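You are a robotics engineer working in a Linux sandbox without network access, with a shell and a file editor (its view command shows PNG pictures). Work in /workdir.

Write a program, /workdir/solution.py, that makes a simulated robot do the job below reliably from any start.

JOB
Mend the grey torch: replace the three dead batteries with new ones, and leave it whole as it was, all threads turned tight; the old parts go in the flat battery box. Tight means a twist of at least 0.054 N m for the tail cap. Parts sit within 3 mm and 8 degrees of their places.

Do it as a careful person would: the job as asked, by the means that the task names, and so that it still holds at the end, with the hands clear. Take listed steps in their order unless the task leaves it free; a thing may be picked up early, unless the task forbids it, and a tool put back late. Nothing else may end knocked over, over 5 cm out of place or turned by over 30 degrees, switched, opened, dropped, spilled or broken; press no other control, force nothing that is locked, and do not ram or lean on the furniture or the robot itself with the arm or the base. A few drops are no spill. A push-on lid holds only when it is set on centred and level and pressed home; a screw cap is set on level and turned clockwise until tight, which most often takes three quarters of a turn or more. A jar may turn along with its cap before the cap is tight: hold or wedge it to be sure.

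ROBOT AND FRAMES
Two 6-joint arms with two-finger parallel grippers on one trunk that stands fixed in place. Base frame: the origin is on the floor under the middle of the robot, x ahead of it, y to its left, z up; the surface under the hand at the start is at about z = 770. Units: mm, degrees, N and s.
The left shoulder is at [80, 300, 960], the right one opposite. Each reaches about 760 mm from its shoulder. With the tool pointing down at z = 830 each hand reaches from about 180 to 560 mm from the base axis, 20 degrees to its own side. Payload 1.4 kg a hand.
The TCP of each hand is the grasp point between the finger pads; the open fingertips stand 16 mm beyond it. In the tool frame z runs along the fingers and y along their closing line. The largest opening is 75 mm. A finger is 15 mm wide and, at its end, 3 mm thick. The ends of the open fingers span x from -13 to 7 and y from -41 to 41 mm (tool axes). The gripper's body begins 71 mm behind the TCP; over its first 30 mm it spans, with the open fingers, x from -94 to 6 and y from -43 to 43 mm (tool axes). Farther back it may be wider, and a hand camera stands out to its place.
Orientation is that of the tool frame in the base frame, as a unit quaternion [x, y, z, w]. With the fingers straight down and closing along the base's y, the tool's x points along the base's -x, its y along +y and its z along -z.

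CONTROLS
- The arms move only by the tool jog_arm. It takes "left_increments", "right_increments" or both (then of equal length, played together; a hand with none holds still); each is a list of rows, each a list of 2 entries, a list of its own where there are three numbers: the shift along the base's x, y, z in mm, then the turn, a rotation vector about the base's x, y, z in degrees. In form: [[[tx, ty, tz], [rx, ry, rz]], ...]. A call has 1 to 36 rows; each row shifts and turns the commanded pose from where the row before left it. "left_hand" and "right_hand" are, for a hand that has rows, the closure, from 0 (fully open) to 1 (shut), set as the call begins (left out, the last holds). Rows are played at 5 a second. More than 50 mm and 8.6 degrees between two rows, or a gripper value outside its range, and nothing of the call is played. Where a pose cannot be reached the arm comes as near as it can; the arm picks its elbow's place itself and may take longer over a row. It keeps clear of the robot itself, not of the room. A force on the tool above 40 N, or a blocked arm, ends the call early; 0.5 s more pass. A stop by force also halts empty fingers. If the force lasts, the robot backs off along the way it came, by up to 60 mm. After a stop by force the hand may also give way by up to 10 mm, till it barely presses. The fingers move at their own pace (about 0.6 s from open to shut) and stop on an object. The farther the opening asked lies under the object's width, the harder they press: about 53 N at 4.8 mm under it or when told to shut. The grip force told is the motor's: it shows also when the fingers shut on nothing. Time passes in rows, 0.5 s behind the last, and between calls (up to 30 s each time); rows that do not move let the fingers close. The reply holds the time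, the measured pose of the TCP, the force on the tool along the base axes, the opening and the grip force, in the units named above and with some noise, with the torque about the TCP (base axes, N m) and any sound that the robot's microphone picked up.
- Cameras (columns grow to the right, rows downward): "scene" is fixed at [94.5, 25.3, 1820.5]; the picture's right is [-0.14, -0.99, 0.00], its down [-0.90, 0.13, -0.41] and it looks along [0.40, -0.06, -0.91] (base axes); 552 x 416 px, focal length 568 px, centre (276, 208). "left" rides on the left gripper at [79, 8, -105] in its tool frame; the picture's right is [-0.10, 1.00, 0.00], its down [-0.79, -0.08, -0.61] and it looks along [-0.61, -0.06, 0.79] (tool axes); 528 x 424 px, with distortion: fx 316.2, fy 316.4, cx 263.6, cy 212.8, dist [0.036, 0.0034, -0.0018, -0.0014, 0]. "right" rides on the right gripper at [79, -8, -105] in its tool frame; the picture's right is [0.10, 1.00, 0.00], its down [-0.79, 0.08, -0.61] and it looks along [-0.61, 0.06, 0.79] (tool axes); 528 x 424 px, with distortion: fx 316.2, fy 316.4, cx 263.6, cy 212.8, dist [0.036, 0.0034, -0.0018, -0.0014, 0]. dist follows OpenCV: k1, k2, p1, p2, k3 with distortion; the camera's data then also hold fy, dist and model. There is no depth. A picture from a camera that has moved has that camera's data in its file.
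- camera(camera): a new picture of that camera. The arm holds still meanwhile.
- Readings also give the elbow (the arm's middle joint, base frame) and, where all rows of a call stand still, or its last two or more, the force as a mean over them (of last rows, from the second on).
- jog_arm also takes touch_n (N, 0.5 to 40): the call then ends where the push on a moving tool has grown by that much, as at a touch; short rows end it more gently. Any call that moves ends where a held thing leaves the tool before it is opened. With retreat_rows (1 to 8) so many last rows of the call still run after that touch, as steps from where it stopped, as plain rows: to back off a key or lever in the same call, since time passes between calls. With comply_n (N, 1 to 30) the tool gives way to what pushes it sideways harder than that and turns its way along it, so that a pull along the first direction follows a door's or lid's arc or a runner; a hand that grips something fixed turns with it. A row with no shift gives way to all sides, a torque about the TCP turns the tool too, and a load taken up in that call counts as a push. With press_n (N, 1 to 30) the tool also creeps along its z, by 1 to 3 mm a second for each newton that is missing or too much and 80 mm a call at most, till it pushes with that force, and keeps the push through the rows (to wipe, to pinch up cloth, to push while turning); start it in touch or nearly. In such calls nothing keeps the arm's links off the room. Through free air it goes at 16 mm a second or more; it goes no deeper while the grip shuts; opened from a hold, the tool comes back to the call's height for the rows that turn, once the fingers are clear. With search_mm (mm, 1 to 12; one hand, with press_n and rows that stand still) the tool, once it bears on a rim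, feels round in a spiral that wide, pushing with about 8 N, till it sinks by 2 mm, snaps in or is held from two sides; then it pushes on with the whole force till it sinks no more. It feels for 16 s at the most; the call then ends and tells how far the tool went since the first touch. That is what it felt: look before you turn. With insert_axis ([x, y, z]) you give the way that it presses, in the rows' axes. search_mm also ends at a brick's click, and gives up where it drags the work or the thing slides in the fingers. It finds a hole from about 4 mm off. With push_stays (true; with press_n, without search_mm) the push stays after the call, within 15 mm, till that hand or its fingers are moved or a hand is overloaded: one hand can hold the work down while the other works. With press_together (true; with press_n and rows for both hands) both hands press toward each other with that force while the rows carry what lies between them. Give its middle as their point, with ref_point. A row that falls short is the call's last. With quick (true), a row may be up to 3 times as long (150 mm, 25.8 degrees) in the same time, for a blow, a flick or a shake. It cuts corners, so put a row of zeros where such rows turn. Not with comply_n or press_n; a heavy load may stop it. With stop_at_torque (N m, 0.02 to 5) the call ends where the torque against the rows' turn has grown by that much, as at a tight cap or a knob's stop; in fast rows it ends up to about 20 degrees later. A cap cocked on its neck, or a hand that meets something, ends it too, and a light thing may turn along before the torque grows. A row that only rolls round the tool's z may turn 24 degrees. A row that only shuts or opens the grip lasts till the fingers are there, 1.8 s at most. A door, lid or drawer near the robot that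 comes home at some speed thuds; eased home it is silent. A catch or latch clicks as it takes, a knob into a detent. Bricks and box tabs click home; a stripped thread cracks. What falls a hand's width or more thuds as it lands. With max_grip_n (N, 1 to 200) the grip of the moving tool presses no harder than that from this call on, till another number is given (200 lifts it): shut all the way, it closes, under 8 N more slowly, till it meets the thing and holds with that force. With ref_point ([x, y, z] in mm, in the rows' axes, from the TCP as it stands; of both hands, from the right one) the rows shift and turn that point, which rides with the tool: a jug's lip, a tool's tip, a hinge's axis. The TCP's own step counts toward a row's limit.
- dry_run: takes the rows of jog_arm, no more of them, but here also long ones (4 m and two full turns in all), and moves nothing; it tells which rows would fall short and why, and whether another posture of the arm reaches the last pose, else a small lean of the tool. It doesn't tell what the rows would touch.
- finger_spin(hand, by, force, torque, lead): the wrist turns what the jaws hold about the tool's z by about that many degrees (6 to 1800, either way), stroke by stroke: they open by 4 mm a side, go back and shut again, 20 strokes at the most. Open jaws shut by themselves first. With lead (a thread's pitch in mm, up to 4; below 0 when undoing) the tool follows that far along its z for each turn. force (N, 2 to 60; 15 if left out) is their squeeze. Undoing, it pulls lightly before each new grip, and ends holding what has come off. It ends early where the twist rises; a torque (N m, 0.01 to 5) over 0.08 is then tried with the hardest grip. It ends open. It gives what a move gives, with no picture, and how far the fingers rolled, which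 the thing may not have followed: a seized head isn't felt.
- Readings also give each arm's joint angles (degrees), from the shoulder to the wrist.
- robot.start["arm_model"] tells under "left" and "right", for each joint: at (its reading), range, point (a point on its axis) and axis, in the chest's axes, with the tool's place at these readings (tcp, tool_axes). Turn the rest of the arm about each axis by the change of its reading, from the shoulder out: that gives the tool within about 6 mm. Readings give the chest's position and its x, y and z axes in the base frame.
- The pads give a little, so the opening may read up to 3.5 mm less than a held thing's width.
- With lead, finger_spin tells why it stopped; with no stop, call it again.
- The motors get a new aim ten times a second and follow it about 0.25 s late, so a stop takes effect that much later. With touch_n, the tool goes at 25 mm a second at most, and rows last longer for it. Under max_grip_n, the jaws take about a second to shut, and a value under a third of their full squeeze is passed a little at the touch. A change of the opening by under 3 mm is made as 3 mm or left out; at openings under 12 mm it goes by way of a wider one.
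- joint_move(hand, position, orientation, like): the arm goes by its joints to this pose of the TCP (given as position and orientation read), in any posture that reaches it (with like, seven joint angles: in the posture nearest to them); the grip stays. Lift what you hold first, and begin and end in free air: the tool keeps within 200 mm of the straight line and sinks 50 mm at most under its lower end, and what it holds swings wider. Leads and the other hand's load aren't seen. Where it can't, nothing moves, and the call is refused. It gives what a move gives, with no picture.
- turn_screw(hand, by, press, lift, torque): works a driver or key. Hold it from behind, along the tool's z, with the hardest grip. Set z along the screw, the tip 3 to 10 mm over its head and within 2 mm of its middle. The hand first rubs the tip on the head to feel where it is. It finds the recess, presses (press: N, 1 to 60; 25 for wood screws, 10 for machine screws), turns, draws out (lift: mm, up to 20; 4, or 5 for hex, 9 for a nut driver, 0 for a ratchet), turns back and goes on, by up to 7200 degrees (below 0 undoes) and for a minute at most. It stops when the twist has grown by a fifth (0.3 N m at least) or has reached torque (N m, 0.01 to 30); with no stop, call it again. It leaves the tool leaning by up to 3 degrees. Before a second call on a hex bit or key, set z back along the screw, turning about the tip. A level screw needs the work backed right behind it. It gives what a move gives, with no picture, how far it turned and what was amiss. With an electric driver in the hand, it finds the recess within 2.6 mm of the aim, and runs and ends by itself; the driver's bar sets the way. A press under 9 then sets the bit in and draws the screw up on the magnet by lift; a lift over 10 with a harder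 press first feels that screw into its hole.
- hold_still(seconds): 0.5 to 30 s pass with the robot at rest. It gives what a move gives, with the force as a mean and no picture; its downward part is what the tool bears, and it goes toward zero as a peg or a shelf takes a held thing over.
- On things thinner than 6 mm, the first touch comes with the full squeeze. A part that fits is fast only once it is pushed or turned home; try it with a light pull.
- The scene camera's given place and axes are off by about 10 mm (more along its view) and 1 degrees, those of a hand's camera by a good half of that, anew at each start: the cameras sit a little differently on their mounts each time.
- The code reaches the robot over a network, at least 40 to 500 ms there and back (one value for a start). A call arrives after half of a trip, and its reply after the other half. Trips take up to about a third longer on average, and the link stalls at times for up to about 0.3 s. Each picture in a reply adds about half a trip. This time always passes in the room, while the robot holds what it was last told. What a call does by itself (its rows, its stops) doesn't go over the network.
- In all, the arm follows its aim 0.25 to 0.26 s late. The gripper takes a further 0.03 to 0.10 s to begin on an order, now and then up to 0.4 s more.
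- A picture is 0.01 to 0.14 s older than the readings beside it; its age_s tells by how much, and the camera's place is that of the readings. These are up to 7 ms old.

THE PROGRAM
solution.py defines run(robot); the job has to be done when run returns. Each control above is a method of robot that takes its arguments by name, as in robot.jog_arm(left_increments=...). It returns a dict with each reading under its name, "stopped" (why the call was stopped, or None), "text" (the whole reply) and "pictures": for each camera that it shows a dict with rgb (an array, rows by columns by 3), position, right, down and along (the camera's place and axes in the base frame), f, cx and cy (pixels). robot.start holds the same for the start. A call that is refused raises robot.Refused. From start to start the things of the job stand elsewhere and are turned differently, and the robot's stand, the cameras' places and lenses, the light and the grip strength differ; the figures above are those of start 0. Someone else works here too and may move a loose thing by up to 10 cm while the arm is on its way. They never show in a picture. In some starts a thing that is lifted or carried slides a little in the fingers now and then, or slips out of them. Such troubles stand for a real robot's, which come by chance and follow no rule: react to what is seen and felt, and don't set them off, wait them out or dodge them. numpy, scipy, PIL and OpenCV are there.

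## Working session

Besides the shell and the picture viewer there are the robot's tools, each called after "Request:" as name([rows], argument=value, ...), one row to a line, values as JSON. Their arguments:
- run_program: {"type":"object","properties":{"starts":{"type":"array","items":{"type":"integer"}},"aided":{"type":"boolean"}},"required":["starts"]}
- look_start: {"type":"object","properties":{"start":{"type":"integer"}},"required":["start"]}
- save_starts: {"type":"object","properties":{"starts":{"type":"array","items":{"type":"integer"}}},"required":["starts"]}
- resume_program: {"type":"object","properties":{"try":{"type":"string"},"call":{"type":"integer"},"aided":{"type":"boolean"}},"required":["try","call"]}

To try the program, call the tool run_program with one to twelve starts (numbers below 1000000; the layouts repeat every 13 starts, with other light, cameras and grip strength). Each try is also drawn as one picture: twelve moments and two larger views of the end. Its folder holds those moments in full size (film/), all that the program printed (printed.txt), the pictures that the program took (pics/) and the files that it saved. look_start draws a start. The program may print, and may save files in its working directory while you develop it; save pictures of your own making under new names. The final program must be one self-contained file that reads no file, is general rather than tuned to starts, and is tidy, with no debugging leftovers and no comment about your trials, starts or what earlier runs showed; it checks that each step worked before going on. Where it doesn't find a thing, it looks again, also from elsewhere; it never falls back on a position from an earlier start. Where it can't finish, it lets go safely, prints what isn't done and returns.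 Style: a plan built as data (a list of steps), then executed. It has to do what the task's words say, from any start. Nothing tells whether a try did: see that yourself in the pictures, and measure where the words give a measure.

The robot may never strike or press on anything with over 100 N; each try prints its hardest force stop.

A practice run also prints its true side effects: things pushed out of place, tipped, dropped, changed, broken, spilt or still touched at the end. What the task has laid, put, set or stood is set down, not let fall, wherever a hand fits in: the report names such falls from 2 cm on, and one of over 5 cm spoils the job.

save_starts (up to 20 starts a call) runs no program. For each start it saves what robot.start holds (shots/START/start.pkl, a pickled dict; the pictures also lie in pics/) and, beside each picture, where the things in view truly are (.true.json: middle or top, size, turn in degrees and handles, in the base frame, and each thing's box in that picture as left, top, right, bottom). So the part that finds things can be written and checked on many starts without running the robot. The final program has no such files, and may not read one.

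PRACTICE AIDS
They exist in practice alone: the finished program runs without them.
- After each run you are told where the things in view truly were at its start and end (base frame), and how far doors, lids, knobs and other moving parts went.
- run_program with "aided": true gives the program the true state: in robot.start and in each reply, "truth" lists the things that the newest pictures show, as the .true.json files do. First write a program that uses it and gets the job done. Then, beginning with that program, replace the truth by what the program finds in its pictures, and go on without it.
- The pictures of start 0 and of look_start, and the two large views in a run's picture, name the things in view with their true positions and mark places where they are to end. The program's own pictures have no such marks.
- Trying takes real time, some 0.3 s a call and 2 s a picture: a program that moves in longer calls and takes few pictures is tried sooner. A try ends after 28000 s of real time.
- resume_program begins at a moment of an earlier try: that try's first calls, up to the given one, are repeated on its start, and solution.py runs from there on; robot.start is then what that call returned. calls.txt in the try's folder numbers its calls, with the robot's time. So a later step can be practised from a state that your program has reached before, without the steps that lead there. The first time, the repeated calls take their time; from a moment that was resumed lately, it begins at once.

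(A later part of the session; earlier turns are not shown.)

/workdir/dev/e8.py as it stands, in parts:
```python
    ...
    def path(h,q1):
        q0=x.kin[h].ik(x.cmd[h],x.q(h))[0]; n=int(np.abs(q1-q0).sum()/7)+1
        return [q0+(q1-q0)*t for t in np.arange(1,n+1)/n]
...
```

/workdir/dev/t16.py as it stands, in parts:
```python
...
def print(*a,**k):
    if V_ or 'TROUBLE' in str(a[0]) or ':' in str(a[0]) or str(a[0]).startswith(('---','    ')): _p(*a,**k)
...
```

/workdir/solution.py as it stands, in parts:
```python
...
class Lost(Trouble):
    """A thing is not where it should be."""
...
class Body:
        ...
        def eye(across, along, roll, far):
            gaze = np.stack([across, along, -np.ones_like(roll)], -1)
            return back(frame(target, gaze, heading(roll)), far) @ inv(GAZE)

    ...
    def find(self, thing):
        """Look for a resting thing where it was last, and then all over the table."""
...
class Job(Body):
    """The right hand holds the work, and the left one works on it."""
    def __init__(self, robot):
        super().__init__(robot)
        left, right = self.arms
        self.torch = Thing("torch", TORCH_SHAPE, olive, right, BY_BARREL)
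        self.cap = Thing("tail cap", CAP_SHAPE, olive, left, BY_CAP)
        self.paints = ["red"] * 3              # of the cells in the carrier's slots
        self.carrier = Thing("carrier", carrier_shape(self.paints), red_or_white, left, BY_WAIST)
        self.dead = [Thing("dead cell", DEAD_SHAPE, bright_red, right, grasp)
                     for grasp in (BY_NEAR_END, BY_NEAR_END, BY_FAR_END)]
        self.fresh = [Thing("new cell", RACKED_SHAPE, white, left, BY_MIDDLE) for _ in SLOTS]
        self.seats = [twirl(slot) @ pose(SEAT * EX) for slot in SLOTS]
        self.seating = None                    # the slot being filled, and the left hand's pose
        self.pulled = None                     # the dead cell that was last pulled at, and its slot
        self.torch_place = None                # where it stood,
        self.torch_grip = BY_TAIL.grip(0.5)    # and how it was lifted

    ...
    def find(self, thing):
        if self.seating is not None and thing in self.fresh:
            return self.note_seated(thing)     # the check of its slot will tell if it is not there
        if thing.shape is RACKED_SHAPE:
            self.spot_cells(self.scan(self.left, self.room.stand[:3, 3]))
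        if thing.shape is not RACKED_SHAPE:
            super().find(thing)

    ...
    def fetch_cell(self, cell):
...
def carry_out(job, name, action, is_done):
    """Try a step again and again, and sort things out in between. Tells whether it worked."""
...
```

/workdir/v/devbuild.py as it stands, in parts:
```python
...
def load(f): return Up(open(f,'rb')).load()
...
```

```bash
cd /workdir && python3 - <<'E'
import json,glob,collections
c=collections.Counter()
for f in glob.glob('shots/*/pics/000_scene.true.json'):
    t=json.load(open(f))
    t=t if isinstance(t,list) else t.get('things',t)
    names=sorted(x.get('name','') for x in t) if isinstance(t,list) else sorted(t)
    c[tuple(n for n in names if 'cell' in n or 'batt' in n)]+=1
for k,v in c.most_common(4): print(v,k)
E
sed -n 1761,1787p solution.py; sed -n 1835,1862p solution.py; grep -n "def check_grip" -A22 solution.py; ls dev | tail -15
```

```text
3 ('battery stand', 'new white battery', 'new white battery', 'new white battery', 'test battery box', 'untested alkaline battery', 'untested alkaline battery', 'untested alkaline battery')
2 ('battery stand', 'flat battery box', 'new white battery', 'new white battery', 'new white battery', 'test battery box', 'untested alkaline battery')
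2 ('battery stand', 'flat battery box', 'new white battery', 'new white battery', 'new white battery', 'test battery box', 'untested alkaline battery', 'untested alkaline battery', 'untested alkaline battery')
2 ('battery stand', 'flat battery box', 'new white battery', 'new white battery', 'new white battery', 'storage cell', 'storage cell')
    def pick(self, arm, thing, grasp, cost=no_cost):
        """Lift a resting thing."""
        def goal():
            return aim(thing.at, grasp.grip(share), swivel)

        def miss():
            return norm((goal() - arm.at)[:3, 3])

        swivel, share = self.choose_grip(arm, thing, grasp, cost)
        self.make_way(arm.other, goal(), back(goal(), 70))
        arm.jaws(grasp.opening)
        self.close_in(arm, thing, goal, grasp.within)
        if miss() > 6:                                              # the tips may be on the table
            arm.back_off(12)
            thing.place = raised(thing.place, thing.shape.radius / 4)
            arm.go(goal(), grasp.within, pace=3)
            if miss() > 3:
                raise Trouble(f"the {arm.side} hand does not get to the {thing.name}")
        self.grip(arm, thing, grasp)
        if grasp is BY_MIDDLE and arm.width < grasp.width - 0.25:   # only the very tips have it
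            arm.jaws(grasp.width + 6)
            thing.place = raised(thing.place, -1.5)
            arm.settle(goal(), grasp.within)
            self.grip(arm, thing, grasp)
        thing.pass_to(arm)
        arm.go(raised(arm.at, 40), pace=6)

            if arm.width < arm.held_width - 5 or norm((goal - arm.at)[:3, 3]) > 13:
                raise
            arm.anchor()                       # it has met the table a little early
        thing.pass_to(None)
        width = arm.width
        arm.jaws(width + 5)
        arm.play([], 6)
        arm.jaws(min(width + 16, 75))
        arm.back_off(50)
        self.measure(thing, arm.look())

    def check_grip(self, arm):
        """Look how the load lies in the fingers."""
        self.measure(arm.load, arm.look(), needed=False)

    def meet(self, thing, poses, what, cost=no_cost, slope=(-70, 70), tilts=(0,)):
        """Take a held thing to where the other hand can work on it, also after some tilts.

        poses(where, swivel, share) lists the poses that this hand has to take if the thing is
        at where. swivel and share are free to choose; the best ones are returned."""
        def holding(x, y, z, bearing, elevation, swivel, tilt=0):
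            return aim(placed(x, y, z, bearing, elevation + tilt), thing.grip, swivel)

        def lay_out(*values):
            tools = [holding(*values[:6], tilt) for tilt in tilts]
            moments = [{arm: tool, arm.other: other} for tool in tools
                       for other in poses(tool @ thing.grip, *values[6:])]
            (tool, other), where = moments[0].values(), tools[0] @ thing.grip
1846:    def check_grip(self, arm):
1847-        """Look how the load lies in the fingers."""
1848-        self.measure(arm.load, arm.look(), needed=False)
1849-
1850-    def meet(self, thing, poses, what, cost=no_cost, slope=(-70, 70), tilts=(0,)):
1851-        """Take a held thing to where the other hand can work on it, also after some tilts.
1852-
1853-        poses(where, swivel, share) lists the poses that this hand has to take if the thing is
1854-        at where. swivel and share are free to choose; the best ones are returned."""
1855-        def holding(x, y, z, bearing, elevation, swivel, tilt=0):
1856-            return aim(placed(x, y, z, bearing, elevation + tilt), thing.grip, swivel)
1857-
1858-        def lay_out(*values):
1859-            tools = [holding(*values[:6], tilt) for tilt in tilts]
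1860-            moments = [{arm: tool, arm.other: other} for tool in tools
1861-                       for other in poses(tool @ thing.grip, *values[6:])]
1862-            (tool, other), where = moments[0].values(), tools[0] @ thing.grip
1863-            moments += [{arm: each[arm], arm.other: back(each[arm.other], 55)}
1864-                        for each in (moments[0], moments[len(moments) // len(tilts) - 1])]
1865-            backhanded = 6 * np.maximum(arm.other.sign * other[:, 1, 2], 0)
1866-            return (self.room.peril(where[:, :3, 3]) + backhanded + cost(where, other),
1867-                    moments + [{arm: back(tool, 45)}])
1868-
t88.py
t9.py
t90.py
t91.py
t92.py
t93.py
t94.py
t95.py
t96.py
t97.py
t98.py
t99.py
tab.pkl
tmp.py
xlib.py
```

```bash
cd /workdir && cat > dev/t120.py <<'E'
# control-flow check of the fetch_cell edit, with the seeing and moving stubbed out
import sys, types, numpy as np
sys.path.insert(0, '.')
import solution as S

def case(number, in_stand):
    job = S.Job.__new__(S.Job)
    log = []
    job.left = types.SimpleNamespace(); job.seating = None
    job.fresh = [types.SimpleNamespace(name="new cell", holder=None, place=None,
                 shape=S.FRESH_SHAPE if i < number else S.RACKED_SHAPE,
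                 grasp=S.BY_TOP if i < number else None) for i in range(3)]
    cell = job.fresh[number]
    job.room = types.SimpleNamespace(stand=np.eye(4), find_stand=lambda v: True)
    job.scan = lambda *a: []
    left_in = 2 - number + in_stand
    def fit_shape(shape, where, *a):
        fit_shape.n += 1
        return where, (0.9 if fit_shape.n <= left_in else 0.0)
    fit_shape.n = 0
    S.fit_shape = fit_shape
    base = [c for c in S.Job.__mro__[1:] if 'find' in vars(c)][0]
    base.find = lambda self, thing: log.append('search table')
    def pick(arm, thing, grasp):
        log.append('pick from stand'); thing.grasp = grasp
    def put_down(arm):
        if 'lost' not in log:
            log.append('lost'); raise S.Lost(cell)
        log.append('put down')
    job.pick, job.put_down = pick, put_down
    job.recover = lambda trouble: job.find(trouble.thing)
    ok = S.carry_out(job, 'fetch', lambda: job.fetch_cell(cell), None)
    print(number, in_stand, ok, log, cell.shape is S.FRESH_SHAPE,
          [c.shape is S.RACKED_SHAPE for c in job.fresh])
for n in range(3):
    for s in (1, 0):
        case(n, s)
E
timeout 120 python3 dev/t120.py | grep -v '^fetch:'; python3 -m py_compile solution.py && echo compiled; grep -n "open(\|np.load\|imread\|imwrite\|truth\|pickle" solution.py; grep -n "^import\|^from" solution.py
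```

```text
0 1 True ['pick from stand', 'lost', 'pick from stand', 'put down'] True [False, True, True]
0 0 True ['pick from stand', 'lost', 'search table', 'put down'] True [False, True, True]
1 1 True ['pick from stand', 'lost', 'pick from stand', 'put down'] True [False, False, True]
1 0 True ['pick from stand', 'lost', 'search table', 'put down'] True [False, False, True]
2 1 True ['pick from stand', 'lost', 'pick from stand', 'put down'] True [False, False, False]
2 0 True ['pick from stand', 'lost', 'search table', 'put down'] True [False, False, False]
compiled
9:import itertools
10:from contextlib import suppress
11:from functools import partial
13:import cv2
14:import numpy as np
15:import scipy.sparse as sparse
16:from numpy.lib.stride_tricks import sliding_window_view
17:from scipy.ndimage import gaussian_filter1d
18:from scipy.optimize import least_squares
19:from scipy.spatial.transform import Rotation
```

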